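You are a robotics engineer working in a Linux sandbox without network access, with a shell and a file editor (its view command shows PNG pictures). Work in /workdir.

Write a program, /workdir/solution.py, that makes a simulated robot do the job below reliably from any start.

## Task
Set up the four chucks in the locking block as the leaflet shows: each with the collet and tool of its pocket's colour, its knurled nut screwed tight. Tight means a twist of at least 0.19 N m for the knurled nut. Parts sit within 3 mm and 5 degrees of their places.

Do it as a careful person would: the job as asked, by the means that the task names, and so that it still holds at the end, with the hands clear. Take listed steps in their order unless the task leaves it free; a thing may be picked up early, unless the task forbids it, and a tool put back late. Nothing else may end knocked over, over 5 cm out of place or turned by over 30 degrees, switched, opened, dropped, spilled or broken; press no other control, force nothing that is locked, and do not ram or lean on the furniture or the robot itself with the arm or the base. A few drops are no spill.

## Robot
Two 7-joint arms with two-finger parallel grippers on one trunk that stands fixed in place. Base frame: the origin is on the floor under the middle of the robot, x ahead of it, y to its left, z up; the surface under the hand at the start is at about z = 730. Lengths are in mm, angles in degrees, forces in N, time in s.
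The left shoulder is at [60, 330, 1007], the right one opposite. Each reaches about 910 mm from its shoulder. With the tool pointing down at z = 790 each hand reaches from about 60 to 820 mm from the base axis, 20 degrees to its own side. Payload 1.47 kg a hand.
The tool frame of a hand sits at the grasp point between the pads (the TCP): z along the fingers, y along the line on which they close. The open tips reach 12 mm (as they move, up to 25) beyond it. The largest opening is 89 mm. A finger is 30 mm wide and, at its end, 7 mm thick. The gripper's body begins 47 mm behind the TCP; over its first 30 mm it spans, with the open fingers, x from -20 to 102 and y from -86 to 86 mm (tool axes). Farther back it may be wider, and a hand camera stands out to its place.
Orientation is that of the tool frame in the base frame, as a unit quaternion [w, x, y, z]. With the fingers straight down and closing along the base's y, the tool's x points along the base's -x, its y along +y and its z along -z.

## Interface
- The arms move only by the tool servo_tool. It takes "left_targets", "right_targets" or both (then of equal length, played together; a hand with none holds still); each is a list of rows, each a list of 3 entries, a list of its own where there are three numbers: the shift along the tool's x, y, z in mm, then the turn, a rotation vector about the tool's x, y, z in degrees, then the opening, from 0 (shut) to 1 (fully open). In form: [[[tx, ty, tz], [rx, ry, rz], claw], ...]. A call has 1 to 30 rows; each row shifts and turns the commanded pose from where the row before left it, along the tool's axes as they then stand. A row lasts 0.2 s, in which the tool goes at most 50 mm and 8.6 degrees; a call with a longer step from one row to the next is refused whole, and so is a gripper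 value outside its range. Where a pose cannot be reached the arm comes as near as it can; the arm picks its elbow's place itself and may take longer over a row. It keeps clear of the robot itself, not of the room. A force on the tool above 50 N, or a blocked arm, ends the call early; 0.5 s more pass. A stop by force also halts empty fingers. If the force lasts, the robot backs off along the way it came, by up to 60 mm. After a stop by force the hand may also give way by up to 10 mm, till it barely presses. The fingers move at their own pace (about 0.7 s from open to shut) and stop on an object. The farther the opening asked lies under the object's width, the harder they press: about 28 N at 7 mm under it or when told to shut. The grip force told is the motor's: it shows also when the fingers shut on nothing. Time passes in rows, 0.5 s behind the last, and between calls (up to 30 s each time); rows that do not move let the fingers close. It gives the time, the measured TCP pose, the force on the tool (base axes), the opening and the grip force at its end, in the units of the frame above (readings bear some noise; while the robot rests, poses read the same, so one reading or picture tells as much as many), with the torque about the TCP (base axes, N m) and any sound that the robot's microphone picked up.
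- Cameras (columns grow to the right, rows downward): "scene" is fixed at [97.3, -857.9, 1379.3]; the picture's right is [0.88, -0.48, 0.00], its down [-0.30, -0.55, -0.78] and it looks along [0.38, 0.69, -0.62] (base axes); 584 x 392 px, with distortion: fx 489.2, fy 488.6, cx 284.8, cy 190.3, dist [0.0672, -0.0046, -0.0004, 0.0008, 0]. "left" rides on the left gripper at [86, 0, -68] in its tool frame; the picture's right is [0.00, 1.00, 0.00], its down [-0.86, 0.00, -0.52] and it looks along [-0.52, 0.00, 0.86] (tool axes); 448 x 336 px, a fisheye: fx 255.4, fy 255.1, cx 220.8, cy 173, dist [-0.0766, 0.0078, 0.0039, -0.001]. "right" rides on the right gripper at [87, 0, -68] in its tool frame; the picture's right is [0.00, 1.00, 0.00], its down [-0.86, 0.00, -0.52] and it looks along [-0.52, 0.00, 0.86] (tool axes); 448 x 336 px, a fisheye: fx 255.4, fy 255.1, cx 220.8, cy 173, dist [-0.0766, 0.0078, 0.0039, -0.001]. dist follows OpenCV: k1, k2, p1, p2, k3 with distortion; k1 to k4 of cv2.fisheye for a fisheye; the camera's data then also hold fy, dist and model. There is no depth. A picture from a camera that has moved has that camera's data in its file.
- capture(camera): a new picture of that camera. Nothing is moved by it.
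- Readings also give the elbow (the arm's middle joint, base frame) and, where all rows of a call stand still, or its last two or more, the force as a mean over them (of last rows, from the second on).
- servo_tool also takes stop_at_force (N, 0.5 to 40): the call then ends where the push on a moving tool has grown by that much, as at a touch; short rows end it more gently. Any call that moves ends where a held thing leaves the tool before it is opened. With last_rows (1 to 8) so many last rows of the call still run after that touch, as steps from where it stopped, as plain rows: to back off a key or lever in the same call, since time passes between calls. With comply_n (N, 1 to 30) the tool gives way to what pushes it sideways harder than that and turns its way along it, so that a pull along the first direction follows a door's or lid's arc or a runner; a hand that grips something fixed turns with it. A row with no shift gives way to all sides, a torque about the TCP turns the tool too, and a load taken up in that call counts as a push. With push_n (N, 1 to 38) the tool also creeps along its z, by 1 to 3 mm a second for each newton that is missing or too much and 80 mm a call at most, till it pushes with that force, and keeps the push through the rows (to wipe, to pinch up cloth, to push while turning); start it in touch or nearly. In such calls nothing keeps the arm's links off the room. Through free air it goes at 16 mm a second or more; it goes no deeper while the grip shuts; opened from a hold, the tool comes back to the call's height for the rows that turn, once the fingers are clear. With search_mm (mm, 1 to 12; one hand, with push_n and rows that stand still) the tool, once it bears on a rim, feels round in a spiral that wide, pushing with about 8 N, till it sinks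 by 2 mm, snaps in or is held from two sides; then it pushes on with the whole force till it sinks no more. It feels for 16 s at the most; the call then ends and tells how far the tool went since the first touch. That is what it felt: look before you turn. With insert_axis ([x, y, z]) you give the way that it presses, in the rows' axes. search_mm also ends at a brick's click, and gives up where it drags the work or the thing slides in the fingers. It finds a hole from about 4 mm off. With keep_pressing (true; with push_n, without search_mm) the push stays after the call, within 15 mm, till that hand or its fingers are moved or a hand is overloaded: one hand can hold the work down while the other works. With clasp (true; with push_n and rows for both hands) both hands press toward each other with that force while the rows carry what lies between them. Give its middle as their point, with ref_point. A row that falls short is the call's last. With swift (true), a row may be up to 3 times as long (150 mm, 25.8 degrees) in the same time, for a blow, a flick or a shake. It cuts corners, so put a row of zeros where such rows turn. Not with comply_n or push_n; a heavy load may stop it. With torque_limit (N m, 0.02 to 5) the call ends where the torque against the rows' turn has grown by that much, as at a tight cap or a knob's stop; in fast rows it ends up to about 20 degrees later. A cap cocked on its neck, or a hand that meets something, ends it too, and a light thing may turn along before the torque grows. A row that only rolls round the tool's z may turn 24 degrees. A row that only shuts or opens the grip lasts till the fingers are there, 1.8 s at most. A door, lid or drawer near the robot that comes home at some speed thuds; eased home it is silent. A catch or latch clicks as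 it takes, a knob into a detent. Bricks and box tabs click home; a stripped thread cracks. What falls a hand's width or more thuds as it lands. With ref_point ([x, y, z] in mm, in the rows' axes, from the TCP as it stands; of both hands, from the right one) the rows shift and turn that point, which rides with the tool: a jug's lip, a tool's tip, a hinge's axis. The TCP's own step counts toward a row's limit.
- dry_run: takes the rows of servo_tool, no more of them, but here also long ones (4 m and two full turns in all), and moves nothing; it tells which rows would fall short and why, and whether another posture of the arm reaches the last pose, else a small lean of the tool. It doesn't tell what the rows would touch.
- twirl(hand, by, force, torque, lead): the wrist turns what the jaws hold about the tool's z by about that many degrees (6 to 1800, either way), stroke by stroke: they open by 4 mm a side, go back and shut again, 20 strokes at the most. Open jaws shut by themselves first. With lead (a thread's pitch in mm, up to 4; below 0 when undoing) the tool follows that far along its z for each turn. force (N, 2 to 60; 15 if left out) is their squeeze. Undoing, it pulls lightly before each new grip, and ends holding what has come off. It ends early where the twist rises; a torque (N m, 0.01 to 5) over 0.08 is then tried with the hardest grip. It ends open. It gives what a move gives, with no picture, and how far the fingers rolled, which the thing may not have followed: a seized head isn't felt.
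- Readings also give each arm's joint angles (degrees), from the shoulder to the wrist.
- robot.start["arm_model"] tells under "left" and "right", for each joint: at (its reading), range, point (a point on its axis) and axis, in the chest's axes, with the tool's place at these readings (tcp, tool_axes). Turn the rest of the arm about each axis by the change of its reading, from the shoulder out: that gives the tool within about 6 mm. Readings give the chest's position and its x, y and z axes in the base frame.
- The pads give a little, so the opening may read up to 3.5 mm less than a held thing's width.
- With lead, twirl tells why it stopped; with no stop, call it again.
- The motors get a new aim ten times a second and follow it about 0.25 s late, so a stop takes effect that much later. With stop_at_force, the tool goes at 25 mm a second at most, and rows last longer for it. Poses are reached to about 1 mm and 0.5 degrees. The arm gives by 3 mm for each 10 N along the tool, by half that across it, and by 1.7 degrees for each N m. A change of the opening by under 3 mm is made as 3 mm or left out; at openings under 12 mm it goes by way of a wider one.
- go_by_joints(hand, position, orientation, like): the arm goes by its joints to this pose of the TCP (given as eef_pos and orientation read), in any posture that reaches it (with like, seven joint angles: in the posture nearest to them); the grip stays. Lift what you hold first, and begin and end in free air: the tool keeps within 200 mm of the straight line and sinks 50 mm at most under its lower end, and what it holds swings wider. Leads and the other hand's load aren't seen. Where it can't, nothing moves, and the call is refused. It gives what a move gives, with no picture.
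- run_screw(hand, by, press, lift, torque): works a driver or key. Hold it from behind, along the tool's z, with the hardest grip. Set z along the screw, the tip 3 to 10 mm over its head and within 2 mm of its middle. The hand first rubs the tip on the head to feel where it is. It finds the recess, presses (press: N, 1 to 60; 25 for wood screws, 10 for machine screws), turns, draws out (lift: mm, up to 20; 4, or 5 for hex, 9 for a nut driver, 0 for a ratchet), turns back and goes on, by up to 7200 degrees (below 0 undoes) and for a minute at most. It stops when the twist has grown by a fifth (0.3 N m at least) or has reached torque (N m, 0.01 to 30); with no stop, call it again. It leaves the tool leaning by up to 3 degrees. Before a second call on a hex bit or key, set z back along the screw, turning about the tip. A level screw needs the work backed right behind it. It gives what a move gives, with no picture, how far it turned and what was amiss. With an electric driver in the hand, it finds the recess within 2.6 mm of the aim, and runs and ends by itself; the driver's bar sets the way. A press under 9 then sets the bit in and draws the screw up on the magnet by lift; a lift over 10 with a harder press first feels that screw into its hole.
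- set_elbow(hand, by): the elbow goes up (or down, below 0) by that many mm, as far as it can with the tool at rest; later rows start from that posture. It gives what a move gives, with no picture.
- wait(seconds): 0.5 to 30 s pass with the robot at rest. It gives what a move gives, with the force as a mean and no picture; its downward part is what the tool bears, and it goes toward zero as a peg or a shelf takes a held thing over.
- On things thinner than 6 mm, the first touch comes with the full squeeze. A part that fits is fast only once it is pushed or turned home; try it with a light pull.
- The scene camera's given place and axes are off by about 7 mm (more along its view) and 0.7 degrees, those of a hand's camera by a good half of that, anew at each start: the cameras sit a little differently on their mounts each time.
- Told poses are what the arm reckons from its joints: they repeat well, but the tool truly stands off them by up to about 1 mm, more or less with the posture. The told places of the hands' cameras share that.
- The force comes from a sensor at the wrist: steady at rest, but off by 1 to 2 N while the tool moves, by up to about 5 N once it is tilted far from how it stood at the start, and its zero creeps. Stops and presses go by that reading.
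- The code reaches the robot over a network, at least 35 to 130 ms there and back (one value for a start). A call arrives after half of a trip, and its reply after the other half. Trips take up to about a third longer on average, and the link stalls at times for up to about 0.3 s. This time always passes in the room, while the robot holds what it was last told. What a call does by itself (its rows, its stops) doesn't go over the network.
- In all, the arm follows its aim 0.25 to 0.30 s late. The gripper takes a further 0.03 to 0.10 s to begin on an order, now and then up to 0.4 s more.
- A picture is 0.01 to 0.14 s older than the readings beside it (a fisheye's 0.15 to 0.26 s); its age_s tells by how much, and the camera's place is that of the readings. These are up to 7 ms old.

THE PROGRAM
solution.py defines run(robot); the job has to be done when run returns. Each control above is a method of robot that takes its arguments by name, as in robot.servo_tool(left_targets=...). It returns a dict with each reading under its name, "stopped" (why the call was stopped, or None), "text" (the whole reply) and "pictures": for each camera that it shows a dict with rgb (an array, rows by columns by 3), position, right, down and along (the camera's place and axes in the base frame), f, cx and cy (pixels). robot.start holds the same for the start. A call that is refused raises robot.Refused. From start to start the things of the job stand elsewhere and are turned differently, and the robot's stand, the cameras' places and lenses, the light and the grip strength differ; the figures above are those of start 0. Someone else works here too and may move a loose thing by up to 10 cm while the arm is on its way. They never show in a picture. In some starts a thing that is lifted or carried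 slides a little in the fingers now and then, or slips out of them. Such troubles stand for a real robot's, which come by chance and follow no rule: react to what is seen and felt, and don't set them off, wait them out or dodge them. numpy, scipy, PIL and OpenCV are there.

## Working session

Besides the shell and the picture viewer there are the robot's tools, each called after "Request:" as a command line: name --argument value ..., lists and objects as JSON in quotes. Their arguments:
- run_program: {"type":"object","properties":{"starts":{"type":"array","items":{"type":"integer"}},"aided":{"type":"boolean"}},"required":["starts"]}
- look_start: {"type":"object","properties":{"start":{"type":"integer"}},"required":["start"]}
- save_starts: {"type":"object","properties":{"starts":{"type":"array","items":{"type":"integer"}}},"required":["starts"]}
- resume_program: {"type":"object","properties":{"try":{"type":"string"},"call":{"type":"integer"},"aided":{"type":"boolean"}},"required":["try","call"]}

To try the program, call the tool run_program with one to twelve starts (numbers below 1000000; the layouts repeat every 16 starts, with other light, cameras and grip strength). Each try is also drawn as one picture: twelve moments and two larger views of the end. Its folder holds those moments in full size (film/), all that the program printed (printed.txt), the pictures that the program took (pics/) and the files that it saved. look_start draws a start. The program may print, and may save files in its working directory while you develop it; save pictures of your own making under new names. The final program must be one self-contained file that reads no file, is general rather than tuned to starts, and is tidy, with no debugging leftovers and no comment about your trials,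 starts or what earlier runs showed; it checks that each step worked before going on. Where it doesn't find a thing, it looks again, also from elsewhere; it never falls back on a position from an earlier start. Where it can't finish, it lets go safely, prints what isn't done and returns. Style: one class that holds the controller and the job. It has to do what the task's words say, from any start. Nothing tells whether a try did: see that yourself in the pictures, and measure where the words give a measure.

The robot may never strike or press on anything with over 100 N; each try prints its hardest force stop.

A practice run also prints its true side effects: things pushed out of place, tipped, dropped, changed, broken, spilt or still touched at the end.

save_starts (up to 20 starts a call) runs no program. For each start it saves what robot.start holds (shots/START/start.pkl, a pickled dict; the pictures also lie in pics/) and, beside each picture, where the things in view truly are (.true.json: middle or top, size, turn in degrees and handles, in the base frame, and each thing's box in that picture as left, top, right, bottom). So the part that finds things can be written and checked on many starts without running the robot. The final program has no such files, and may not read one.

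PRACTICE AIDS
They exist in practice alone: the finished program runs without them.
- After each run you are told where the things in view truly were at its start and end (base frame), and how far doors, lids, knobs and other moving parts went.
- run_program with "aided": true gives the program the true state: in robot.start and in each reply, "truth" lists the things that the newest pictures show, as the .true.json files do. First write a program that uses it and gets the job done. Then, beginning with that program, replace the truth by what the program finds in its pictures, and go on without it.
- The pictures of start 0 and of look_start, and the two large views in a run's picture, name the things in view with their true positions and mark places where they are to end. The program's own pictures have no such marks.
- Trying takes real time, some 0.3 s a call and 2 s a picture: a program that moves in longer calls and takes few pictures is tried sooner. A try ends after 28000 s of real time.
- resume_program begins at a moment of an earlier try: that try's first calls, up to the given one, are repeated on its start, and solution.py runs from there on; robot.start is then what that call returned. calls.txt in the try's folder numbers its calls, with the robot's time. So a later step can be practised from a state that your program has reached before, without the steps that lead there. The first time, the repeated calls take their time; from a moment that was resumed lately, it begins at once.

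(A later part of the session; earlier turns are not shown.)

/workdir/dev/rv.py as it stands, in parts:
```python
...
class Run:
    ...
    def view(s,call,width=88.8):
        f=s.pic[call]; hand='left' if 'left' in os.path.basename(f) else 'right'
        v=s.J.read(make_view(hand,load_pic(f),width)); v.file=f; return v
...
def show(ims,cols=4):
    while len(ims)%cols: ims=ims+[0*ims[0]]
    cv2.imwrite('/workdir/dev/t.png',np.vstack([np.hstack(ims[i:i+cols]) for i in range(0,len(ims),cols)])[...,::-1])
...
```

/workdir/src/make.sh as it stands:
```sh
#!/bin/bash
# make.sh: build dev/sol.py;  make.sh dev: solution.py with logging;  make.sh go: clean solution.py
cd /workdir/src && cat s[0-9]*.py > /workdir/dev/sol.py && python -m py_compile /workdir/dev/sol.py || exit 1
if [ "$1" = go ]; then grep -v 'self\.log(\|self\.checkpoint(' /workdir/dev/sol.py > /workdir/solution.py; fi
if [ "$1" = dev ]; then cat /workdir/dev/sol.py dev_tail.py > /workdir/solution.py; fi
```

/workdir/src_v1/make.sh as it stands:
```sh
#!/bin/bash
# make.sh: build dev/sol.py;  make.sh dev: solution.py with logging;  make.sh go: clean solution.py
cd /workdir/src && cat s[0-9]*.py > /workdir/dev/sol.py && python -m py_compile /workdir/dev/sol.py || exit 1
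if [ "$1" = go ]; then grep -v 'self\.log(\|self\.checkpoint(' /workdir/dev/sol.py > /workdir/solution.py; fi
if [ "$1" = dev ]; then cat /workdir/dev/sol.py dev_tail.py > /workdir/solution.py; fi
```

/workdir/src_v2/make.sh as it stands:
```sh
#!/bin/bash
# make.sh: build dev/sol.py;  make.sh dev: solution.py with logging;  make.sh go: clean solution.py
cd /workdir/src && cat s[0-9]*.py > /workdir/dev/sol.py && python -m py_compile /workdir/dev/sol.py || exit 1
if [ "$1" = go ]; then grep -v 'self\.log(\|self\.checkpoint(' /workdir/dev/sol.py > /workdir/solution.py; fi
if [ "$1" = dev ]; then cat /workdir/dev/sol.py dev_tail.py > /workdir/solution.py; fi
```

```bash
cd /workdir/dev; export OMP_NUM_THREADS=1; python odd.py $(cd ../runs; ls -d 029_*) | grep -v " found \| seen \| track \| hold " | cut -c1-170 | head -170
```

```text
===== 029_start108
#109 t191 drawn left [-206.6, 304.9, 106.6] 91.64289691979877
#260 t387 drawn left [-147.0, 86.7, 73.2] 31.982367160922934
#356 t510 plan red collet: at [-213.4 230. -0.8] tilt 83 left cost 40 slant 75 open 44 -> [0. 112.5 76. ] True
#368 t532 drawn left [-239.1, 223.3, 68.3] 84.09604437920666
#370 t535 refused left [38.6, -21.9, -6.4, 144.6, -11.4, 52.0, -125.2] [28.7, 21.8, -0.3, 150.1, -5.3, -66.6, 1.0]
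#384 t558 check red collet: mv [1.7 -0. -0.5] rot [-0. -0.2 -0.1] at [0.5 112.2 95. ] tilt 0 0.57 108 114
Trouble: the nut is no longer where it was
#566 t792 drawn right [-170.9, -140.5, 51.0] 35.86842784994377
#575 t808 down nut: (0, 0, 0) 4.5
#581 t814 down nut: (-1.5, 0, 0) 4.9
#585 t818 down nut: (1.5, 0, 0) 4.9
#591 t825 down nut: (0, 1.4, 0) -0.1
#655 t908 plan nut: at [-201.7 -249.2 6.6] tilt 25 left cost 30 slant 15 open 61 -> [0. 112.5 93. ] True
#670 t933 drawn left [-208.7, -249.2, 48.9] 93.66590683077914
#683 t953 down nut: (0, 0, 0) 3.9
#689 t960 down nut: (-1.5, 0, 0) 0.3
#736 t1094 twirl nut: the twist at the wrist rose to the torque asked for 1040.0 127.5
All four chucks are set up and their nuts are tight.
real 1079 s
===== 029_start109
#150 t244 drawn left [-180.9, 96.3, 118.8] 65.8927203007097
#215 t333 plan chuck: at [75. 472.5 8.6] tilt 75 left cost 37 slant -30 open 65 -> [0. -112.5 11. ] False
#249 t389 down chuck: (0, 0, 0) 5.7
#354 t522 down blue collet: (0, 0, 0) 2.1
#407 t590 plan red collet: at [-215.2 325.2 -1.1] tilt 83 left cost 38 slant 75 open 44 -> [0. 112.5 76. ] True
#419 t608 drawn left [-236.6, 313.7, 68.1] 81.6046068176068
#421 t612 refused left [19.9, -17.4, -4.1, 144.4, -9.7, 47.5, -128.7] [23.0, 30.0, 0.2, 139.9, -11.8, -65.2, 1.7]
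#435 t635 check red collet: mv [1.6 0. -0.4] rot [0. -0.4 0.1] at [-0. 112.3 94.9] tilt 0 0.60 92 102
 #561 STOP servo_tool: stopped in row 4 (right hand): the held thing left the tool; the commanded pose is now the measured one
Trouble: a move ended early: stopped in row 4 (right hand): the held thing left the tool; the commanded pose is now the measured one
 #629 STOP servo_tool: stopped in row 5 (right hand): the held thing left the tool; the commanded pose is now the measured one
Trouble: a move ended early: stopped in row 5 (right hand): the held thing left the tool; the commanded pose is now the measured one
#743 t1048 down nut: (0, 0, 0) 4.4
#750 t1056 down nut: (-1.5, 0, 0) 1.0
#763 t1070 plan nut: at [83.3 -224.3 11.3] tilt 0 right cost 23 slant 0 open 61 -> [0. 112.5 93. ] True
 #775 STOP servo_tool: stopped in row 5 (right hand): the held thing left the tool; the commanded pose is now the measured one
Trouble: a move ended early: stopped in row 5 (right hand): the held thing left the tool; the commanded pose is now the measured one
#832 t1236 twirl nut: the twist at the wrist rose to the torque asked for 1030.0 125.5
All four chucks are set up and their nuts are tight.
real 1164 s
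===== 029_start110
#142 t226 plan chuck: at [31.6 182.6 45.5] tilt 24 left cost 38 slant 0 open 52 -> [0. 112.5 6. ] True
#228 t336 drawn left [-204.4, 194.7, 107.9] 89.42423167357134
#365 t508 drawn left [-194.6, 382.7, 75.0] 79.56593912193364
#401 t556 drawn right [-139.5, -126.8, 72.1] 24.46099713923536
#412 t571 down yellow collet: (0, 0, 0) 2.7
#443 t604 shift red tool: [1.1 -0.5 0. ]
#553 t737 shift blue tool: [0.6 -1.1 0. ]
#563 t752 check blue tool: mv [0.1 -0.3 1.6] rot [-0.6 0.2 -0. ] at [0.6 -113.3 115.4] tilt 1 0.35 147 258
#583 t776 drawn right [-142.8, -326.5, 51.2] 27.790023090469504
#596 t795 down nut: (0, 0, 0) 4.2
#602 t801 down nut: (-1.5, 0, 0) 0.0
#644 t857 down nut: (0, 0, 0) 4.4
#650 t864 down nut: (-1.5, 0, 0) 3.5
#654 t868 down nut: (1.5, 0, 0) 4.2
#658 t873 down nut: (0, 1.4, 0) 2.6
#664 t880 down nut: (0, -1.4, 0) 3.9
#669 t886 down nut: (-3, 0, 0) -1.0
#686 t907 plan nut: at [-203. -190.3 6.5] tilt 24 left cost 23 slant -15 open 61 -> [0. 112.5 93. ] True
#702 t932 drawn left [-206.8, -189.4, 51.5] 91.84747116598754
#777 t1191 twirl nut: the twist at the wrist rose to the torque asked for 1038.0 124.5
All four chucks are set up and their nuts are tight.
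real 1097 s
===== 029_start111
#152 t259 drawn right [-179.6, 218.8, 118.2] 64.58226518148837
#345 t518 down yellow collet: (0, 0, 0) 2.6
#381 t563 down green collet: (0, 0, 0) 3.7
#452 t656 down yellow tool: (0, 0, 0) 33.9
#462 t670 down yellow tool: (-1.5, 0, 0) -0.0
#539 t763 down blue tool: (0, 0, 0) 31.8
#545 t774 down blue tool: (-1.5, 0, 0) 0.5
#612 t863 drawn right [-209.8, 75.3, 45.5] 94.75499864708092
#694 t982 drawn right [-193.6, -403.0, 46.1] 78.63085231187813
#733 t1194 twirl nut: the twist at the wrist rose to the torque asked for 1034.0 126.1
All four chucks are set up and their nuts are tight.
real 1060 s
===== 029_start112
#103 t175 drawn right [-169.2, -11.6, 117.9] 54.19394738372296
#137 t220 drawn left [-185.1, 337.0, 119.2] 70.09084333218755
#240 t355 drawn right [-184.8, 277.5, 72.3] 69.84622444041867
Trouble: the green collet is no longer where it was
#554 t748 drawn right [-159.2, -119.4, 51.2] 44.19987955580359
#655 t877 drawn right [-168.4, -397.4, 56.3] 53.357279463824625
#680 t986 twirl nut: the twist at the wrist rose to the torque asked for 1031.0 125.3
#683 t989 check nut: mv [-0.3 0.3 -1.7] rot [0.2 0.5 0. ] at [-0.1 111.4 100.9] tilt 1 0.58 549 1157
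All four chucks are set up and their nuts are tight.
real 1006 s
===== 029_start113
#144 t230 drawn left [-160.3, 397.5, 118.5] 45.3356281617821
#183 t280 drawn left [-201.3, 120.4, 107.0] 46.28837786844605
#212 t319 plan chuck: at [69.9 446.1 10.7] tilt 90 left cost 46 slant -30 open 65 -> [0. -112.5 11. ] False
#237 t364 down chuck: (0, 0, 0) 6.0
#300 t444 drawn right [-139.2, 26.6, 72.1] 24.168094009373135
#564 t764 check blue tool: mv [0.1 0.4 1.7] rot [1. 0.3 0. ] at [-0.1 -113.1 115.3] tilt 1 0.35 150 261
#659 t881 drawn right [-155.8, -358.2, 53.9] 40.76272357464114
#739 t1142 twirl nut: the twist at the wrist rose to the torque asked for 1039.0 124.8
All four chucks are set up and their nuts are tight.
real 1037 s
===== 029_start114
#201 t309 plan chuck: at [-66.5 450.2 9.3] tilt 74 left cost 31 slant -15 open 65 -> [0. -37.5 11. ] False
#226 t351 down chuck: (0, 0, 0) 4.9
#292 t433 drawn left [-175.3, 194.9, 72.5] 60.34455832518586
#329 t480 drawn left [-209.0, 402.3, 63.0] 94.02360369349913
#339 t495 down red collet: (0, 0, 0) 3.2
#361 t520 drawn left [-208.4, 281.5, 62.1] 93.37758458033528
#399 t565 drawn left [-160.2, 32.4, 72.4] 45.18265451224039
#685 t929 drawn right [-209.8, -45.2, 50.3] 94.81832315752473
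#709 t1037 twirl nut: the twist at the wrist rose to the torque asked for 1030.0 124.9
All four chucks are set up and their nuts are tight.
real 1033 s
===== 029_start115
#103 t182 plan chuck: at [21.1 182.4 44.6] tilt 27 left cost 44 slant 0 open 52 -> [0. 112.5 6. ] True
#154 t249 drawn left [-161.4, 391.1, 118.2] 46.400502941292075
#301 t431 drawn right [-169.6, 98.2, 72.2] 54.63633778851511
#351 t498 down blue collet: (0, 0, 0) 2.8
#385 t539 down green collet: (0, 0, 0) 3.2
#422 t583 down red tool: (0, 0, 0) 32.5
#432 t596 down red tool: (-1.5, 0, 0) -1.5
#468 t635 down yellow tool: (0, 0, 0) 30.7
#475 t642 down yellow tool: (-1.5, 0, 0) 30.8
#482 t649 down yellow tool: (1.5, 0, 0) 30.7
#486 t654 down yellow tool: (0, 1.4, 0) 30.6
#491 t659 down yellow tool: (0, -1.4, 0) 30.8
#495 t668 down yellow tool: (-3, 0, 0) -3.3
#530 t708 down green tool: (0, 0, 0) 32.1
#536 t718 down green tool: (-1.5, 0, 0) -1.7
#573 t758 down blue tool: (0, 0, 0) 34.2
#580 t769 down blue tool: (-1.5, 0, 0) 0.9
#616 t815 down nut: (0, 0, 0) 5.3
#626 t824 down nut: (-1.5, 0, 0) 0.2
#682 t891 drawn right [-147.5, -388.3, 54.3] 32.50307812797854
#695 t910 down nut: (0, 0, 0) 5.1
#701 t917 down nut: (-1.5, 0, 0) -0.1
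Trouble: the nut is no longer where it was
#758 t995 drawn right [-222.2, -63.8, 44.7] 67.22520566993887
#768 t1011 down nut: (0, 0, 0) 3.9
#775 t1018 down nut: (-1.5, 0, 0) 0.8
#801 t1204 twirl nut: the twist at the wrist rose to the torque asked for 1030.0 126.7
All four chucks are set up and their nuts are tight.
real 1074 s
```

View /workdir/runs/029_start109/film.png

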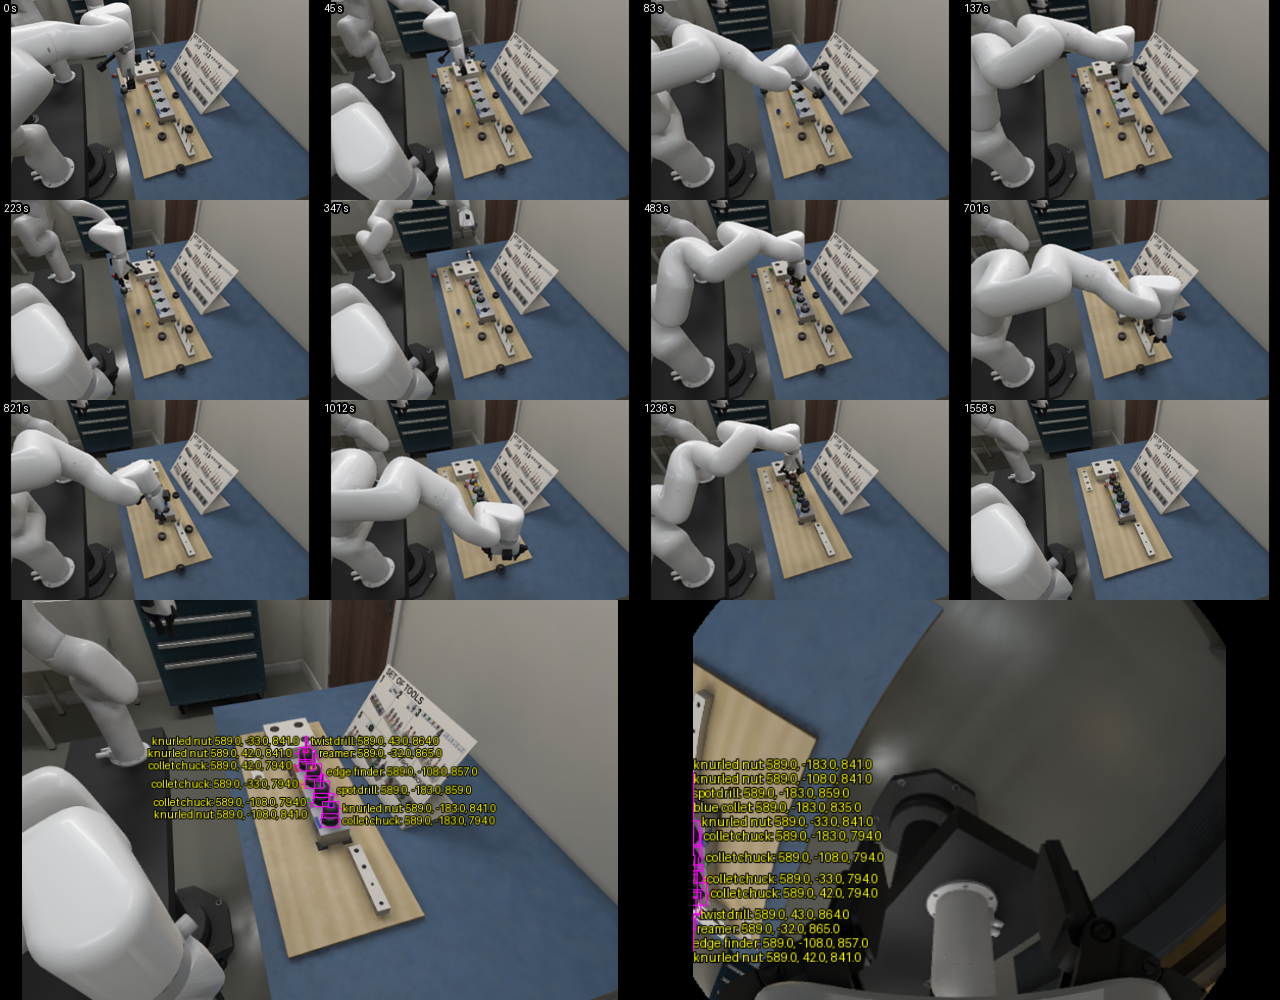

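```bash
cd /workdir; export OMP_NUM_THREADS=1; sh src/make.sh go; python dev/lint.py; wc solution.py; rm -rf src_v3; cp -r src src_v3; sh src/make.sh dev; free -m; df -h /workdir | tail -1
```

```text
unused run
no doc rated 9
no doc __init__ 20
2097 lines
  2096  13770 112179 solution.py
               total        used        free      shared  buff/cache   available
Mem:            3984         398        3572          13         260        3586
Swap:              0           0           0
/dev/vda        252G  4.2G   77G   6% /
```

Request:
run_program --starts '[116,117,118,119,120,121,122,123]'

```text
start 116: the program ran to its end; ended at 1379 s after 749 calls; force stops 0; side effects: none; picture: runs/030_start116/film.png
truly, at the start (base frame, mm): collet chuck middle [591.0, 85.0, 788.0], turned 148.0 degrees; red collet middle [377.0, 228.0, 759.0], turned 158.0 degrees; twist drill middle [529.0, -275.0, 788.0], turned -90.0 degrees; collet chuck middle [518.0, 429.0, 788.0], turned 146.0 degrees; yellow collet middle [404.0, 418.0, 759.0], turned -153.0 degrees; reamer middle [529.0, -325.0, 789.0], turned -90.0 degrees; collet chuck middle [587.0, 186.0, 788.0], turned 154.0 degrees; green collet middle [350.0, 73.0, 759.0], turned -87.0 degrees; edge finder middle [529.0, -225.0, 781.0], turned -90.0 degrees; collet chuck middle [664.0, 417.0, 752.0], turned 92.0 degrees; blue collet middle [302.0, 324.0, 759.0], turned -13.0 degrees; spot drill middle [529.0, -175.0, 783.0], turned -90.0 degrees; knurled nut middle [368.0, -100.0, 753.0], turned -112.0 degrees; knurled nut middle [439.0, -173.0, 753.0], turned -105.0 degrees; knurled nut middle [340.0, -11.0, 753.0], turned -29.0 degrees; knurled nut middle [595.0, -345.0, 753.0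], turned 150.0 degrees
truly, at the end (base frame, mm): collet chuck middle [489.0, 68.0, 794.0], turned 88.0 degrees; red collet middle [488.0, 143.0, 835.0], turned 143.0 degrees; twist drill middle [488.0, 143.0, 864.0], turned -62.0 degrees; collet chuck middle [489.0, -8.0, 794.0], turned 89.0 degrees; yellow collet middle [489.0, 67.0, 835.0], turned -114.0 degrees; reamer middle [489.0, 67.0, 865.0], turned -62.0 degrees; collet chuck middle [489.0, -82.0, 794.0], turned 89.0 degrees; green collet middle [489.0, -8.0, 835.0], turned -13.0 degrees; edge finder middle [489.0, -8.0, 857.0], turned -78.0 degrees; collet chuck middle [489.0, 142.0, 794.0], turned -90.0 degrees; blue collet middle [489.0, -82.0, 835.0], turned -67.0 degrees; spot drill middle [488.0, -82.0, 859.0], turned -77.0 degrees; knurled nut middle [489.0, -82.0, 841.0], turned -124.0 degrees; knurled nut middle [489.0, 142.0, 841.0], turned -151.0 degrees; knurled nut middle [489.0, -8.0, 841.0], turned -31.0 degrees; knurled nut middle [489.0, 68.0, 841.0], turned 177.0 degrees
Trouble: the green collet is no longer where it was
   #703 STOP twirl: the twist at the wrist rose to the torque asked for
   #715 STOP twirl: the twist at the wrist rose to the torque asked for
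   #732 STOP twirl: the twist at the wrist rose to the torque asked for
   #744 STOP twirl: the twist at the wrist rose to the torque asked for
All four chucks are set up and their nuts are tight.
real 1004 s

start 117: the program ran to its end; ended at 1288 s after 723 calls; force stops 0; side effects: none; picture: runs/030_start117/film.png
truly, at the start (base frame, mm): collet chuck middle [456.0, 295.0, 788.0], turned 177.0 degrees; red collet middle [641.0, 273.0, 759.0], turned 119.0 degrees; twist drill middle [679.0, -225.0, 788.0], turned -90.0 degrees; collet chuck middle [753.0, 436.0, 788.0], turned -159.0 degrees; yellow collet middle [450.0, 26.0, 759.0], turned 39.0 degrees; reamer middle [679.0, -275.0, 789.0], turned -90.0 degrees; collet chuck middle [497.0, 103.0, 788.0], turned 74.0 degrees; green collet middle [551.0, 99.0, 759.0], turned 90.0 degrees; edge finder middle [679.0, -175.0, 781.0], turned -90.0 degrees; collet chuck middle [433.0, 474.0, 776.0], turned 143.0 degrees; blue collet middle [751.0, 351.0, 759.0], turned -142.0 degrees; spot drill middle [679.0, -125.0, 783.0], turned -90.0 degrees; knurled nut middle [530.0, 37.0, 753.0], turned -105.0 degrees; knurled nut middle [746.0, 41.0, 753.0], turned -165.0 degrees; knurled nut middle [751.0, -183.0, 753.0], turned -159.0 degrees; knurled nut middle [595.0, -271.0, 753.0], turned -112.0 degrees
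truly, at the end (base frame, mm): collet chuck middle [639.0, -33.0, 794.0], turned 91.0 degrees; red collet middle [639.0, 192.0, 835.0], turned 17.0 degrees; twist drill middle [639.0, 192.0, 864.0], turned -63.0 degrees; collet chuck middle [639.0, 117.0, 794.0], turned -88.0 degrees; yellow collet middle [638.0, 117.0, 835.0], turned 39.0 degrees; reamer middle [638.0, 117.0, 865.0], turned -60.0 degrees; collet chuck middle [639.0, 192.0, 794.0], turned 89.0 degrees; green collet middle [639.0, 42.0, 835.0], turned 128.0 degrees; edge finder middle [639.0, 42.0, 857.0], turned -77.0 degrees; collet chuck middle [639.0, 42.0, 794.0], turned 88.0 degrees; blue collet middle [638.0, -33.0, 835.0], turned -174.0 degrees; spot drill middle [639.0, -34.0, 859.0], turned -76.0 degrees; knurled nut middle [639.0, 192.0, 841.0], turned -62.0 degrees; knurled nut middle [639.0, 117.0, 841.0], turned -166.0 degrees; knurled nut middle [639.0, -33.0, 841.0], turned -144.0 degrees; knurled nut middle [639.0, 42.0, 841.0], turned -101.0 degrees
   #677 STOP twirl: the twist at the wrist rose to the torque asked for
   #688 STOP twirl: the twist at the wrist rose to the torque asked for
   #703 STOP twirl: the twist at the wrist rose to the torque asked for
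   #718 STOP twirl: the twist at the wrist rose to the torque asked for
All four chucks are set up and their nuts are tight.
real 964 s

start 118: the program ran to its end; ended at 1317 s after 723 calls; force stops 0; side effects: none; picture: runs/030_start118/film.png
truly, at the start (base frame, mm): collet chuck middle [646.0, 268.0, 788.0], turned 161.0 degrees; red collet middle [358.0, 173.0, 759.0], turned -151.0 degrees; twist drill middle [579.0, -425.0, 788.0], turned -90.0 degrees; collet chuck middle [659.0, 175.0, 788.0], turned -117.0 degrees; yellow collet middle [464.0, -9.0, 759.0], turned 57.0 degrees; reamer middle [579.0, -475.0, 789.0], turned -90.0 degrees; collet chuck middle [643.0, -78.0, 788.0], turned -28.0 degrees; green collet middle [417.0, 265.0, 759.0], turned -12.0 degrees; edge finder middle [579.0, -375.0, 781.0], turned -90.0 degrees; collet chuck middle [621.0, 68.0, 788.0], turned -177.0 degrees; blue collet middle [360.0, -118.0, 759.0], turned -179.0 degrees; spot drill middle [579.0, -325.0, 783.0], turned -90.0 degrees; knurled nut middle [414.0, -312.0, 753.0], turned 131.0 degrees; knurled nut middle [677.0, -464.0, 750.0], turned -130.0 degrees; knurled nut middle [342.0, -515.0, 748.0], turned -151.0 degrees; knurled nut middle [522.0, -496.0, 753.0], turned -158.0 degrees
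truly, at the end (base frame, mm): collet chuck middle [539.0, -158.0, 794.0], turned 89.0 degrees; red collet middle [539.0, -8.0, 835.0], turned -149.0 degrees; twist drill middle [539.0, -8.0, 864.0], turned -60.0 degrees; collet chuck middle [539.0, -8.0, 794.0], turned -88.0 degrees; reamer middle [539.0, -83.0, 865.0], turned -59.0 degrees; collet chuck middle [538.0, -233.0, 794.0], turned -89.0 degrees; green collet middle [539.0, -157.0, 835.0], turned -45.0 degrees; edge finder middle [539.0, -157.0, 857.0], turned -78.0 degrees; collet chuck middle [539.0, -83.0, 794.0], turned -89.0 degrees; blue collet middle [538.0, -233.0, 835.0], turned 168.0 degrees; spot drill middle [538.0, -233.0, 859.0], turned -91.0 degrees; knurled nut middle [538.0, -233.0, 841.0], turned 145.0 degrees; knurled nut middle [539.0, -83.0, 841.0], turned -101.0 degrees; knurled nut middle [539.0, -8.0, 841.0], turned 46.0 degrees; knurled nut middle [539.0, -158.0, 841.0], turned -131.0 degrees
   #678 STOP twirl: the twist at the wrist rose to the torque asked for
   #691 STOP twirl: the twist at the wrist rose to the torque asked for
   #703 STOP twirl: the twist at the wrist rose to the torque asked for
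   #719 STOP twirl: the twist at the wrist rose to the torque asked for
All four chucks are set up and their nuts are tight.
real 974 s

start 119: the program ran to its end; ended at 1399 s after 758 calls; force stops 0; side effects: none; picture: runs/030_start119/film.png
truly, at the start (base frame, mm): collet chuck middle [742.0, 327.0, 788.0], turned 10.0 degrees; red collet middle [428.0, 370.0, 741.0], turned 144.0 degrees; twist drill middle [679.0, -275.0, 788.0], turned -90.0 degrees; collet chuck middle [706.0, 426.0, 788.0], turned -142.0 degrees; yellow collet middle [531.0, 254.0, 759.0], turned 28.0 degrees; reamer middle [679.0, -325.0, 789.0], turned -90.0 degrees; collet chuck middle [589.0, 275.0, 791.0], turned -90.0 degrees; green collet middle [544.0, 440.0, 747.0], turned 115.0 degrees; edge finder middle [679.0, -225.0, 781.0], turned -90.0 degrees; collet chuck middle [747.0, 35.0, 788.0], turned -118.0 degrees; blue collet middle [556.0, -20.0, 759.0], turned 145.0 degrees; spot drill middle [679.0, -175.0, 783.0], turned -90.0 degrees; knurled nut middle [451.0, 32.0, 753.0], turned 55.0 degrees; knurled nut middle [492.0, -94.0, 753.0], turned 45.0 degrees; knurled nut middle [759.0, -310.0, 753.0], turned 161.0 degrees; knurled nut middle [579.0, -256.0, 753.0], turned -26.0 degrees
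truly, at the end (base frame, mm): collet chuck middle [639.0, -8.0, 794.0], turned -92.0 degrees; red collet middle [639.0, 142.0, 835.0], turned 9.0 degrees; twist drill middle [639.0, 141.0, 864.0], turned -61.0 degrees; collet chuck middle [639.0, 142.0, 794.0], turned -88.0 degrees; yellow collet middle [640.0, 67.0, 835.0], turned 7.0 degrees; reamer middle [640.0, 67.0, 865.0], turned -64.0 degrees; collet chuck middle [639.0, -83.0, 794.0], turned -89.0 degrees; green collet middle [639.0, -8.0, 835.0], turned 80.0 degrees; edge finder middle [640.0, -7.0, 857.0], turned -79.0 degrees; collet chuck middle [639.0, 67.0, 794.0], turned -90.0 degrees; blue collet middle [639.0, -82.0, 835.0], turned 41.0 degrees; spot drill middle [639.0, -82.0, 859.0], turned -90.0 degrees; knurled nut middle [639.0, 67.0, 841.0], turned 53.0 degrees; knurled nut middle [639.0, -8.0, 841.0], turned 42.0 degrees; knurled nut middle [639.0, 142.0, 841.0], turned -153.0 degrees; knurled nut middle [639.0, -83.0, 841.0], turned -27.0 degrees
   #708 STOP twirl: the twist at the wrist rose to the torque asked for
   #720 STOP twirl: the twist at the wrist rose to the torque asked for
   #735 STOP twirl: the twist at the wrist rose to the torque asked for
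   #753 STOP twirl: the twist at the wrist rose to the torque asked for
All four chucks are set up and their nuts are tight.
real 1008 s

start 120: the program ran to its end; ended at 1450 s after 775 calls; force stops 0; side effects: none; picture: runs/030_start120/film.png
truly, at the start (base frame, mm): collet chuck middle [469.0, 376.0, 788.0], turned 78.0 degrees; red collet middle [602.0, 90.0, 759.0], turned 72.0 degrees; twist drill middle [529.0, -325.0, 788.0], turned -90.0 degrees; collet chuck middle [414.0, 144.0, 763.0], turned 150.0 degrees; yellow collet middle [562.0, -32.0, 759.0], turned 25.0 degrees; reamer middle [529.0, -375.0, 789.0], turned -90.0 degrees; collet chuck middle [404.0, 28.0, 788.0], turned -107.0 degrees; green collet middle [371.0, 348.0, 759.0], turned -169.0 degrees; edge finder middle [529.0, -275.0, 781.0], turned -90.0 degrees; collet chuck middle [667.0, 467.0, 751.0], turned 120.0 degrees; blue collet middle [387.0, 255.0, 759.0], turned 153.0 degrees; spot drill middle [529.0, -225.0, 783.0], turned -90.0 degrees; knurled nut middle [337.0, -127.0, 753.0], turned 11.0 degrees; knurled nut middle [345.0, -238.0, 753.0], turned 63.0 degrees; knurled nut middle [467.0, -259.0, 753.0], turned 115.0 degrees; knurled nut middle [338.0, -407.0, 753.0], turned -162.0 degrees
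truly, at the end (base frame, mm): collet chuck middle [489.0, 17.0, 794.0], turned 91.0 degrees; red collet middle [490.0, 91.0, 835.0], turned 73.0 degrees; twist drill middle [490.0, 91.0, 864.0], turned -46.0 degrees; collet chuck middle [489.0, 92.0, 794.0], turned 90.0 degrees; yellow collet middle [489.0, 16.0, 835.0], turned 51.0 degrees; reamer middle [489.0, 16.0, 865.0], turned -61.0 degrees; collet chuck middle [489.0, -58.0, 794.0], turned -88.0 degrees; green collet middle [489.0, -58.0, 835.0], turned 166.0 degrees; edge finder middle [489.0, -59.0, 857.0], turned -73.0 degrees; collet chuck middle [489.0, -133.0, 794.0], turned 92.0 degrees; blue collet middle [489.0, -133.0, 835.0], turned 113.0 degrees; spot drill middle [489.0, -134.0, 859.0], turned -87.0 degrees; knurled nut middle [489.0, -58.0, 841.0], turned 15.0 degrees; knurled nut middle [489.0, 92.0, 841.0], turned 91.0 degrees; knurled nut middle [489.0, -133.0, 841.0], turned 119.0 degrees; knurled nut middle [489.0, 17.0, 841.0], turned -107.0 degrees
   #733 STOP twirl: the twist at the wrist rose to the torque asked for
   #746 STOP twirl: the twist at the wrist rose to the torque asked for
   #758 STOP twirl: the twist at the wrist rose to the torque asked for
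   #771 STOP twirl: the twist at the wrist rose to the torque asked for
All four chucks are set up and their nuts are tight.
real 1049 s

start 121: the program ran to its end; ended at 1415 s after 817 calls; force stops 0; side effects: none; picture: runs/030_start121/film.png
truly, at the start (base frame, mm): collet chuck middle [516.0, 24.0, 788.0], turned -41.0 degrees; red collet middle [458.0, -45.0, 759.0], turned 119.0 degrees; twist drill middle [679.0, -375.0, 788.0], turned -90.0 degrees; collet chuck middle [759.0, 260.0, 788.0], turned -45.0 degrees; yellow collet middle [691.0, 345.0, 747.0], turned -152.0 degrees; reamer middle [679.0, -425.0, 789.0], turned -90.0 degrees; collet chuck middle [549.0, 319.0, 788.0], turned -117.0 degrees; green collet middle [434.0, 151.0, 747.0], turned -25.0 degrees; edge finder middle [679.0, -325.0, 781.0], turned -90.0 degrees; collet chuck middle [719.0, 47.0, 788.0], turned -94.0 degrees; blue collet middle [528.0, 184.0, 759.0], turned -50.0 degrees; spot drill middle [679.0, -275.0, 783.0], turned -90.0 degrees; knurled nut middle [543.0, -107.0, 753.0], turned 143.0 degrees; knurled nut middle [506.0, -412.0, 753.0], turned -150.0 degrees; knurled nut middle [596.0, -478.0, 750.0], turned -25.0 degrees; knurled nut middle [454.0, -243.0, 753.0], turned 150.0 degrees
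truly, at the end (base frame, mm): collet chuck middle [639.0, -183.0, 794.0], turned -91.0 degrees; red collet middle [639.0, 42.0, 835.0], turned 130.0 degrees; twist drill middle [639.0, 42.0, 864.0], turned -63.0 degrees; collet chuck middle [639.0, -108.0, 794.0], turned -91.0 degrees; yellow collet middle [639.0, -33.0, 835.0], turned 175.0 degrees; reamer middle [639.0, -32.0, 865.0], turned -76.0 degrees; collet chuck middle [639.0, 42.0, 794.0], turned -89.0 degrees; green collet middle [639.0, -107.0, 835.0], turned -39.0 degrees; edge finder middle [639.0, -107.0, 857.0], turned -77.0 degrees; collet chuck middle [639.0, -33.0, 794.0], turned -89.0 degrees; blue collet middle [639.0, -182.0, 835.0], turned -53.0 degrees; spot drill middle [639.0, -182.0, 859.0], turned -94.0 degrees; knurled nut middle [639.0, -108.0, 841.0], turned 72.0 degrees; knurled nut middle [639.0, -183.0, 841.0], turned -138.0 degrees; knurled nut middle [639.0, 42.0, 841.0], turned 77.0 degrees; knurled nut middle [639.0, -33.0, 841.0], turned 165.0 degrees
   #761 STOP twirl: the twist at the wrist rose to the torque asked for
   #779 STOP twirl: the twist at the wrist rose to the torque asked for
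   #799 STOP twirl: the twist at the wrist rose to the torque asked for
   #812 STOP twirl: the twist at the wrist rose to the torque asked for
All four chucks are set up and their nuts are tight.
real 1060 s

start 122: the program ran to its end; ended at 1302 s after 735 calls; force stops 0; side effects: none; picture: runs/030_start122/film.png
truly, at the start (base frame, mm): collet chuck middle [424.0, 15.0, 788.0], turned -70.0 degrees; red collet middle [533.0, 270.0, 759.0], turned -103.0 degrees; twist drill middle [579.0, -425.0, 788.0], turned -90.0 degrees; collet chuck middle [628.0, 292.0, 776.0], turned -11.0 degrees; yellow collet middle [460.0, -103.0, 759.0], turned 94.0 degrees; reamer middle [579.0, -475.0, 789.0], turned -90.0 degrees; collet chuck middle [645.0, 22.0, 788.0], turned -141.0 degrees; green collet middle [370.0, 271.0, 759.0], turned 100.0 degrees; edge finder middle [579.0, -375.0, 781.0], turned -90.0 degrees; collet chuck middle [657.0, 202.0, 788.0], turned 144.0 degrees; blue collet middle [649.0, -71.0, 759.0], turned 119.0 degrees; spot drill middle [579.0, -325.0, 783.0], turned -90.0 degrees; knurled nut middle [444.0, -514.0, 753.0], turned -147.0 degrees; knurled nut middle [378.0, -127.0, 753.0], turned 119.0 degrees; knurled nut middle [666.0, -387.0, 753.0], turned -116.0 degrees; knurled nut middle [384.0, -331.0, 753.0], turned -162.0 degrees
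truly, at the end (base frame, mm): collet chuck middle [539.0, -8.0, 794.0], turned -89.0 degrees; red collet middle [538.0, -8.0, 835.0], turned -67.0 degrees; twist drill middle [538.0, -8.0, 864.0], turned -61.0 degrees; collet chuck middle [539.0, -83.0, 794.0], turned -92.0 degrees; yellow collet middle [539.0, -82.0, 835.0], turned 51.0 degrees; reamer middle [539.0, -82.0, 865.0], turned -63.0 degrees; collet chuck middle [538.0, -233.0, 794.0], turned -89.0 degrees; green collet middle [539.0, -158.0, 835.0], turned 68.0 degrees; edge finder middle [539.0, -158.0, 857.0], turned -86.0 degrees; collet chuck middle [539.0, -158.0, 794.0], turned 91.0 degrees; blue collet middle [539.0, -233.0, 835.0], turned 123.0 degrees; spot drill middle [539.0, -233.0, 859.0], turned -90.0 degrees; knurled nut middle [539.0, -83.0, 841.0], turned -121.0 degrees; knurled nut middle [539.0, -8.0, 841.0], turned 118.0 degrees; knurled nut middle [539.0, -158.0, 841.0], turned -101.0 degrees; knurled nut middle [538.0, -233.0, 841.0], turned -162.0 degrees
   #683 STOP twirl: the twist at the wrist rose to the torque asked for
   #702 STOP twirl: the twist at the wrist rose to the torque asked for
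   #716 STOP twirl: the twist at the wrist rose to the torque asked for
   #731 STOP twirl: the twist at the wrist rose to the torque asked for
All four chucks are set up and their nuts are tight.
real 977 s

start 123: the program ran to its end; ended at 1580 s after 904 calls; force stops 0; side effects: none; picture: runs/030_start123/film.png
truly, at the start (base frame, mm): collet chuck middle [439.0, 410.0, 791.0], turned -90.0 degrees; red collet middle [306.0, 93.0, 759.0], turned -174.0 degrees; twist drill middle [529.0, -225.0, 788.0], turned -90.0 degrees; collet chuck middle [478.0, 500.0, 754.0], turned -169.0 degrees; yellow collet middle [279.0, 210.0, 741.0], turned 73.0 degrees; reamer middle [529.0, -275.0, 789.0], turned -90.0 degrees; collet chuck middle [449.0, 491.0, 776.0], turned -76.0 degrees; green collet middle [381.0, 189.0, 759.0], turned 55.0 degrees; edge finder middle [529.0, -175.0, 781.0], turned -90.0 degrees; collet chuck middle [608.0, 361.0, 788.0], turned 67.0 degrees; blue collet middle [379.0, 72.0, 759.0], turned -109.0 degrees; spot drill middle [529.0, -125.0, 783.0], turned -90.0 degrees; knurled nut middle [602.0, -116.0, 753.0], turned 174.0 degrees; knurled nut middle [459.0, -182.0, 753.0], turned -48.0 degrees; knurled nut middle [352.0, -138.0, 753.0], turned -21.0 degrees; knurled nut middle [287.0, -287.0, 748.0], turned -167.0 degrees
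truly, at the end (base frame, mm): collet chuck middle [489.0, 117.0, 794.0], turned -88.0 degrees; red collet middle [489.0, 193.0, 835.0], turned -144.0 degrees; twist drill middle [489.0, 193.0, 864.0], turned -61.0 degrees; collet chuck middle [489.0, -33.0, 794.0], turned -88.0 degrees; yellow collet middle [489.0, 117.0, 835.0], turned -52.0 degrees; reamer middle [489.0, 117.0, 865.0], turned -60.0 degrees; collet chuck middle [489.0, 192.0, 794.0], turned -89.0 degrees; green collet middle [489.0, 43.0, 835.0], turned 69.0 degrees; edge finder middle [489.0, 43.0, 857.0], turned -76.0 degrees; collet chuck middle [489.0, 42.0, 794.0], turned 92.0 degrees; blue collet middle [489.0, -33.0, 835.0], turned -110.0 degrees; spot drill middle [489.0, -32.0, 859.0], turned -90.0 degrees; knurled nut middle [489.0, 42.0, 841.0], turned 158.0 degrees; knurled nut middle [489.0, 117.0, 841.0], turned -107.0 degrees; knurled nut middle [489.0, -33.0, 841.0], turned -18.0 degrees; knurled nut middle [489.0, 192.0, 841.0], turned -180.0 degrees
   #105 STOP servo_tool: stopped in row 3 (left hand): the held thing left the tool; the commanded pose is now the measured one
Trouble: a move ended early: stopped in row 3 (left hand): the held thing left the tool; the commanded pose is now the measured one
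   #216 STOP servo_tool: stopped in row 9 (left hand): the held thing left the tool; the commanded pose is now the measured one
Trouble: a move ended early: stopped in row 9 (left hand): the held thing left the tool; the commanded pose is now the measured one
Trouble: the nut is no longer where it was
   #861 STOP twirl: the twist at the wrist rose to the torque asked for
   #875 STOP twirl: the twist at the wrist rose to the torque asked for
   #887 STOP twirl: the twist at the wrist rose to the torque asked for
   #899 STOP twirl: the twist at the wrist rose to the torque asked for
All four chucks are set up and their nuts are tight.
real 1153 s
```

```bash
cd /workdir/dev; export OMP_NUM_THREADS=1; grep -n "yellow collet" ../runs/030_start118/log.txt | cut -c1-170; python - <<'E'
from rv import *
R=Run('030_start118'); ks=sorted(R.pic)[-8:]; J=R.J
ims=[]
for k in ks:
    v=R.view(k); ims.append(cv2.resize(v.rgb.astype(np.uint8),None,fx=1,fy=1))
show(ims)
E
python odd.py $(cd ../runs; ls -d 030_*) | grep -v " found \| seen \| track \| hold \| drawn \|twirl\|real\|All four" | cut -c1-150 | head -120
```

```text
35:#89 t134 found yellow collet: [-75. 111.  17.] at [-74.9 111.4  17.3] tilt 0 0.73 428 581
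158:#340 t486 seen yellow collet: [-74. 110.  17.] at [-74.3 110.5  17.4] tilt 0 0.71 412 569
159:#340 t486 plan yellow collet: at [-74.3 110.5  17.4] tilt 0 right cost 5 slant 0 open 44 -> [ 0.  37.5 76. ] True
162:#347 t496 track yellow collet: mv [ 0.6 -0.6  0. ] rot [-0. -0. -0.] at [-74.4 111.3  17.4] tilt 0 0.71 346 665
163:#351 t500 track yellow collet: mv [-0.2 -0.1 -0. ] rot [-0.  0. -0.] at [-74.6 111.2  17.4] tilt 0 0.69 409 717
164:#352 t502 shut yellow collet: w 24.4 g 20
165:#355 t504 hold yellow collet: mv [0.1 0.1 0.1] rot [ 0.2  0.  -0. ] at [-75.2 111.   41.8] tilt 0 0.71
167:#360 t511 hold yellow collet: mv [0.1 0.  0.1] rot [0.1 0.  0. ] at [ -0.6  36.8 128.2] tilt 1 0.64
168:#360 t511 shift yellow collet: [0.1 0.1 0. ]
169:#368 t520 down yellow collet: (0, 0, 0) 1.7
170:#372 t524 check yellow collet: mv [-0.   0.1 -0.6] rot [0.1 0.2 0. ] at [ 0.1 37.5 93.8] tilt 0 0.69 112 143
===== 030_start116
#208 t324 plan chuck: at [175.3 387.1 10.2] tilt 80 left cost 43 slant 75 open 65 -> [0. 112.5 11. ] False
#243 t379 down chuck: (0, 0, 0) -4.2
Trouble: the green collet is no longer where it was
#354 t525 down yellow collet: (0, 0, 0) 2.2
#465 t671 shift yellow tool: [1.4 0. 0. ]
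#547 t781 check blue tool: mv [0.1 -0.2 0.4] rot [-0.6 0.4 -0. ] at [0.3 -112.5 116.6] tilt 1 0.34 173 264
#573 t814 shift nut: [1.1 0.1 0. ]
#610 t867 down nut: (0, 0, 0) 5.2
#618 t875 down nut: (-1.5, 0, 0) 0.2
===== 030_start117
#384 t524 plan red tool: at [39.9 -305.1 46. ] tilt 0 right cost 23 slant -30 open 26 -> [0. 112.5 76. ] True
#401 t545 shift red tool: [-0.4 -1.1 0. ]
===== 030_start118
===== 030_start119
#221 t346 down chuck: (0, 0, 0) 2.9
#342 t506 plan red collet: at [-211.5 340.1 -0.6] tilt 83 left cost 37 slant -75 open 44 -> [0. 112.5 76. ] True
#530 t759 down blue tool: (0, 0, 0) 30.5
#537 t770 down blue tool: (-1.5, 0, 0) -3.6
#571 t815 down nut: (0, 0, 0) 5.2
#579 t823 down nut: (-1.5, 0, 0) 0.1
===== 030_start120
#97 t180 plan chuck: at [-75.3 164.8 21.3] tilt 74 right cost 115 slant -45 open 41 -> [0. -112.5 6. ] True
#219 t358 plan chuck: at [178.5 486.6 9.1] tilt 74 left cost 34 slant -15 open 65 -> [0. -112.5 11. ] False
#243 t404 down chuck: (0, 0, 0) 4.5
#587 t858 shift nut: [0.1 -1.2 0. ]
#623 t905 shift nut: [0.5 -1.2 0. ]
#629 t915 down nut: (0, 0, 0) 5.0
#636 t922 down nut: (-1.5, 0, 0) -0.0
#712 t1025 shift nut: [0.3 -1.4 0. ]
===== 030_start121
#315 t457 down blue collet: (0, 0, 0) 2.6
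#356 t509 down green collet: (0, 0, 0) 2.2
#393 t554 down yellow collet: (0, 0, 0) 2.2
#430 t600 down red tool: (0, 0, 0) 28.0
#439 t609 down red tool: (-1.5, 0, 0) 28.0
#443 t614 down red tool: (1.5, 0, 0) 28.0
#450 t622 down red tool: (0, 1.4, 0) 28.1
#456 t629 down red tool: (0, -1.4, 0) 28.1
#462 t639 down red tool: (-3, 0, 0) -2.5
#568 t768 down blue tool: (0, 0, 0) 31.4
#574 t778 down blue tool: (-1.5, 0, 0) -0.3
#653 t872 down nut: (0, 0, 0) 5.6
#659 t879 down nut: (-1.5, 0, 0) 0.4
#663 t884 check nut: mv [-0.2 -0. -1.6] rot [-0.1 0.2 0. ] at [0.7 -112.4 105.8] tilt 0 0.55 692 1082
#687 t913 shift nut: [1.1 -0.4 0. ]
#692 t922 down nut: (0, 0, 0) 4.3
#698 t929 down nut: (-1.5, 0, 0) 0.2
#736 t982 down nut: (0, 0, 0) 3.7
#746 t992 down nut: (-1.5, 0, 0) 1.0
===== 030_start122
#512 t694 shift blue tool: [0.3 -1.4 0. ]
===== 030_start123
 #105 STOP servo_tool: stopped in row 3 (left hand): the held thing left the tool; the commanded pose is now the measured one
Trouble: a move ended early: stopped in row 3 (left hand): the held thing left the tool; the commanded pose is now the measured one
#204 t321 plan chuck: at [-10.5 419.9 11.6] tilt 93 left cost 41 slant -30 open 65 -> [0. -37.5 11. ] False
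 #216 STOP servo_tool: stopped in row 9 (left hand): the held thing left the tool; the commanded pose is now the measured one
Trouble: a move ended early: stopped in row 9 (left hand): the held thing left the tool; the commanded pose is now the measured one
#244 t386 plan chuck: at [-69.5 413.9 12.5] tilt 96 left cost 42 slant -30 open 65 -> [0. -37.5 11. ] False
#262 t422 shift chuck: [-1.4 0.5 0. ]
#266 t433 down chuck: (0, 0, 0) 7.9
#447 t656 plan yellow collet: at [-209.5 130.5 -0.8] tilt 83 right cost 51 slant -90 open 44 -> [0. 37.5 76. ] True
#473 t708 down yellow collet: (0, 0, 0) 2.5
#521 t768 down red tool: (0, 0, 0) 34.4
#527 t778 down red tool: (-1.5, 0, 0) 0.3
#531 t782 check red tool: mv [-0.6 -0.4 2.6] rot [-0.9 -0.3 -0.2] at [0.4 112.6 119.4] tilt 1 0.59 20 107
#637 t910 down blue tool: (0, 0, 0) 31.5
#643 t916 down blue tool: (-1.5, 0, 0) 31.1
#647 t920 down blue tool: (1.5, 0, 0) 31.2
#653 t927 down blue tool: (0, 1.4, 0) 31.2
#660 t934 down blue tool: (0, -1.4, 0) 31.1
#666 t944 down blue tool: (-3, 0, 0) -2.5
Trouble: the nut is no longer where it was
#711 t1002 down nut: (0, 0, 0) 3.6
#719 t1010 down nut: (-1.5, 0, 0) 0.3
#754 t1052 down nut: (0, 0, 0) 5.2
#762 t1059 down nut: (-1.5, 0, 0) -0.3
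#779 t1081 plan nut: at [-202.2 -367. 6.5] tilt 24 left cost 43 slant -15 open 61 -> [0. 112.5 93. ] True
```

View /workdir/dev/t.png

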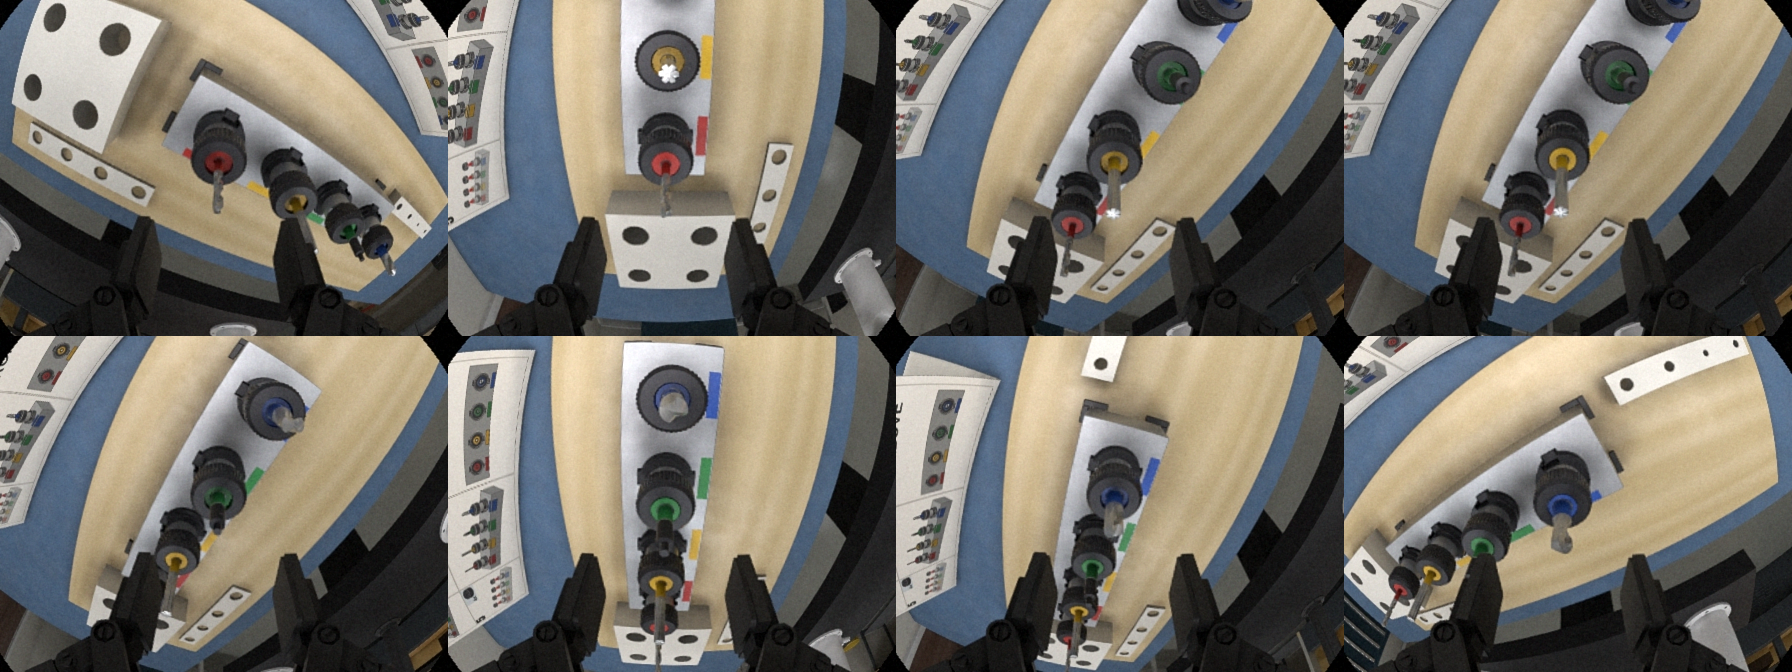

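```bash
cd /workdir/dev; echo "{'chuck':0.2,'collet':0.35,'tool':0.35,'nut':0.3,'most':1,'seed':21}" > slip.txt
```

```text
(no output)
```

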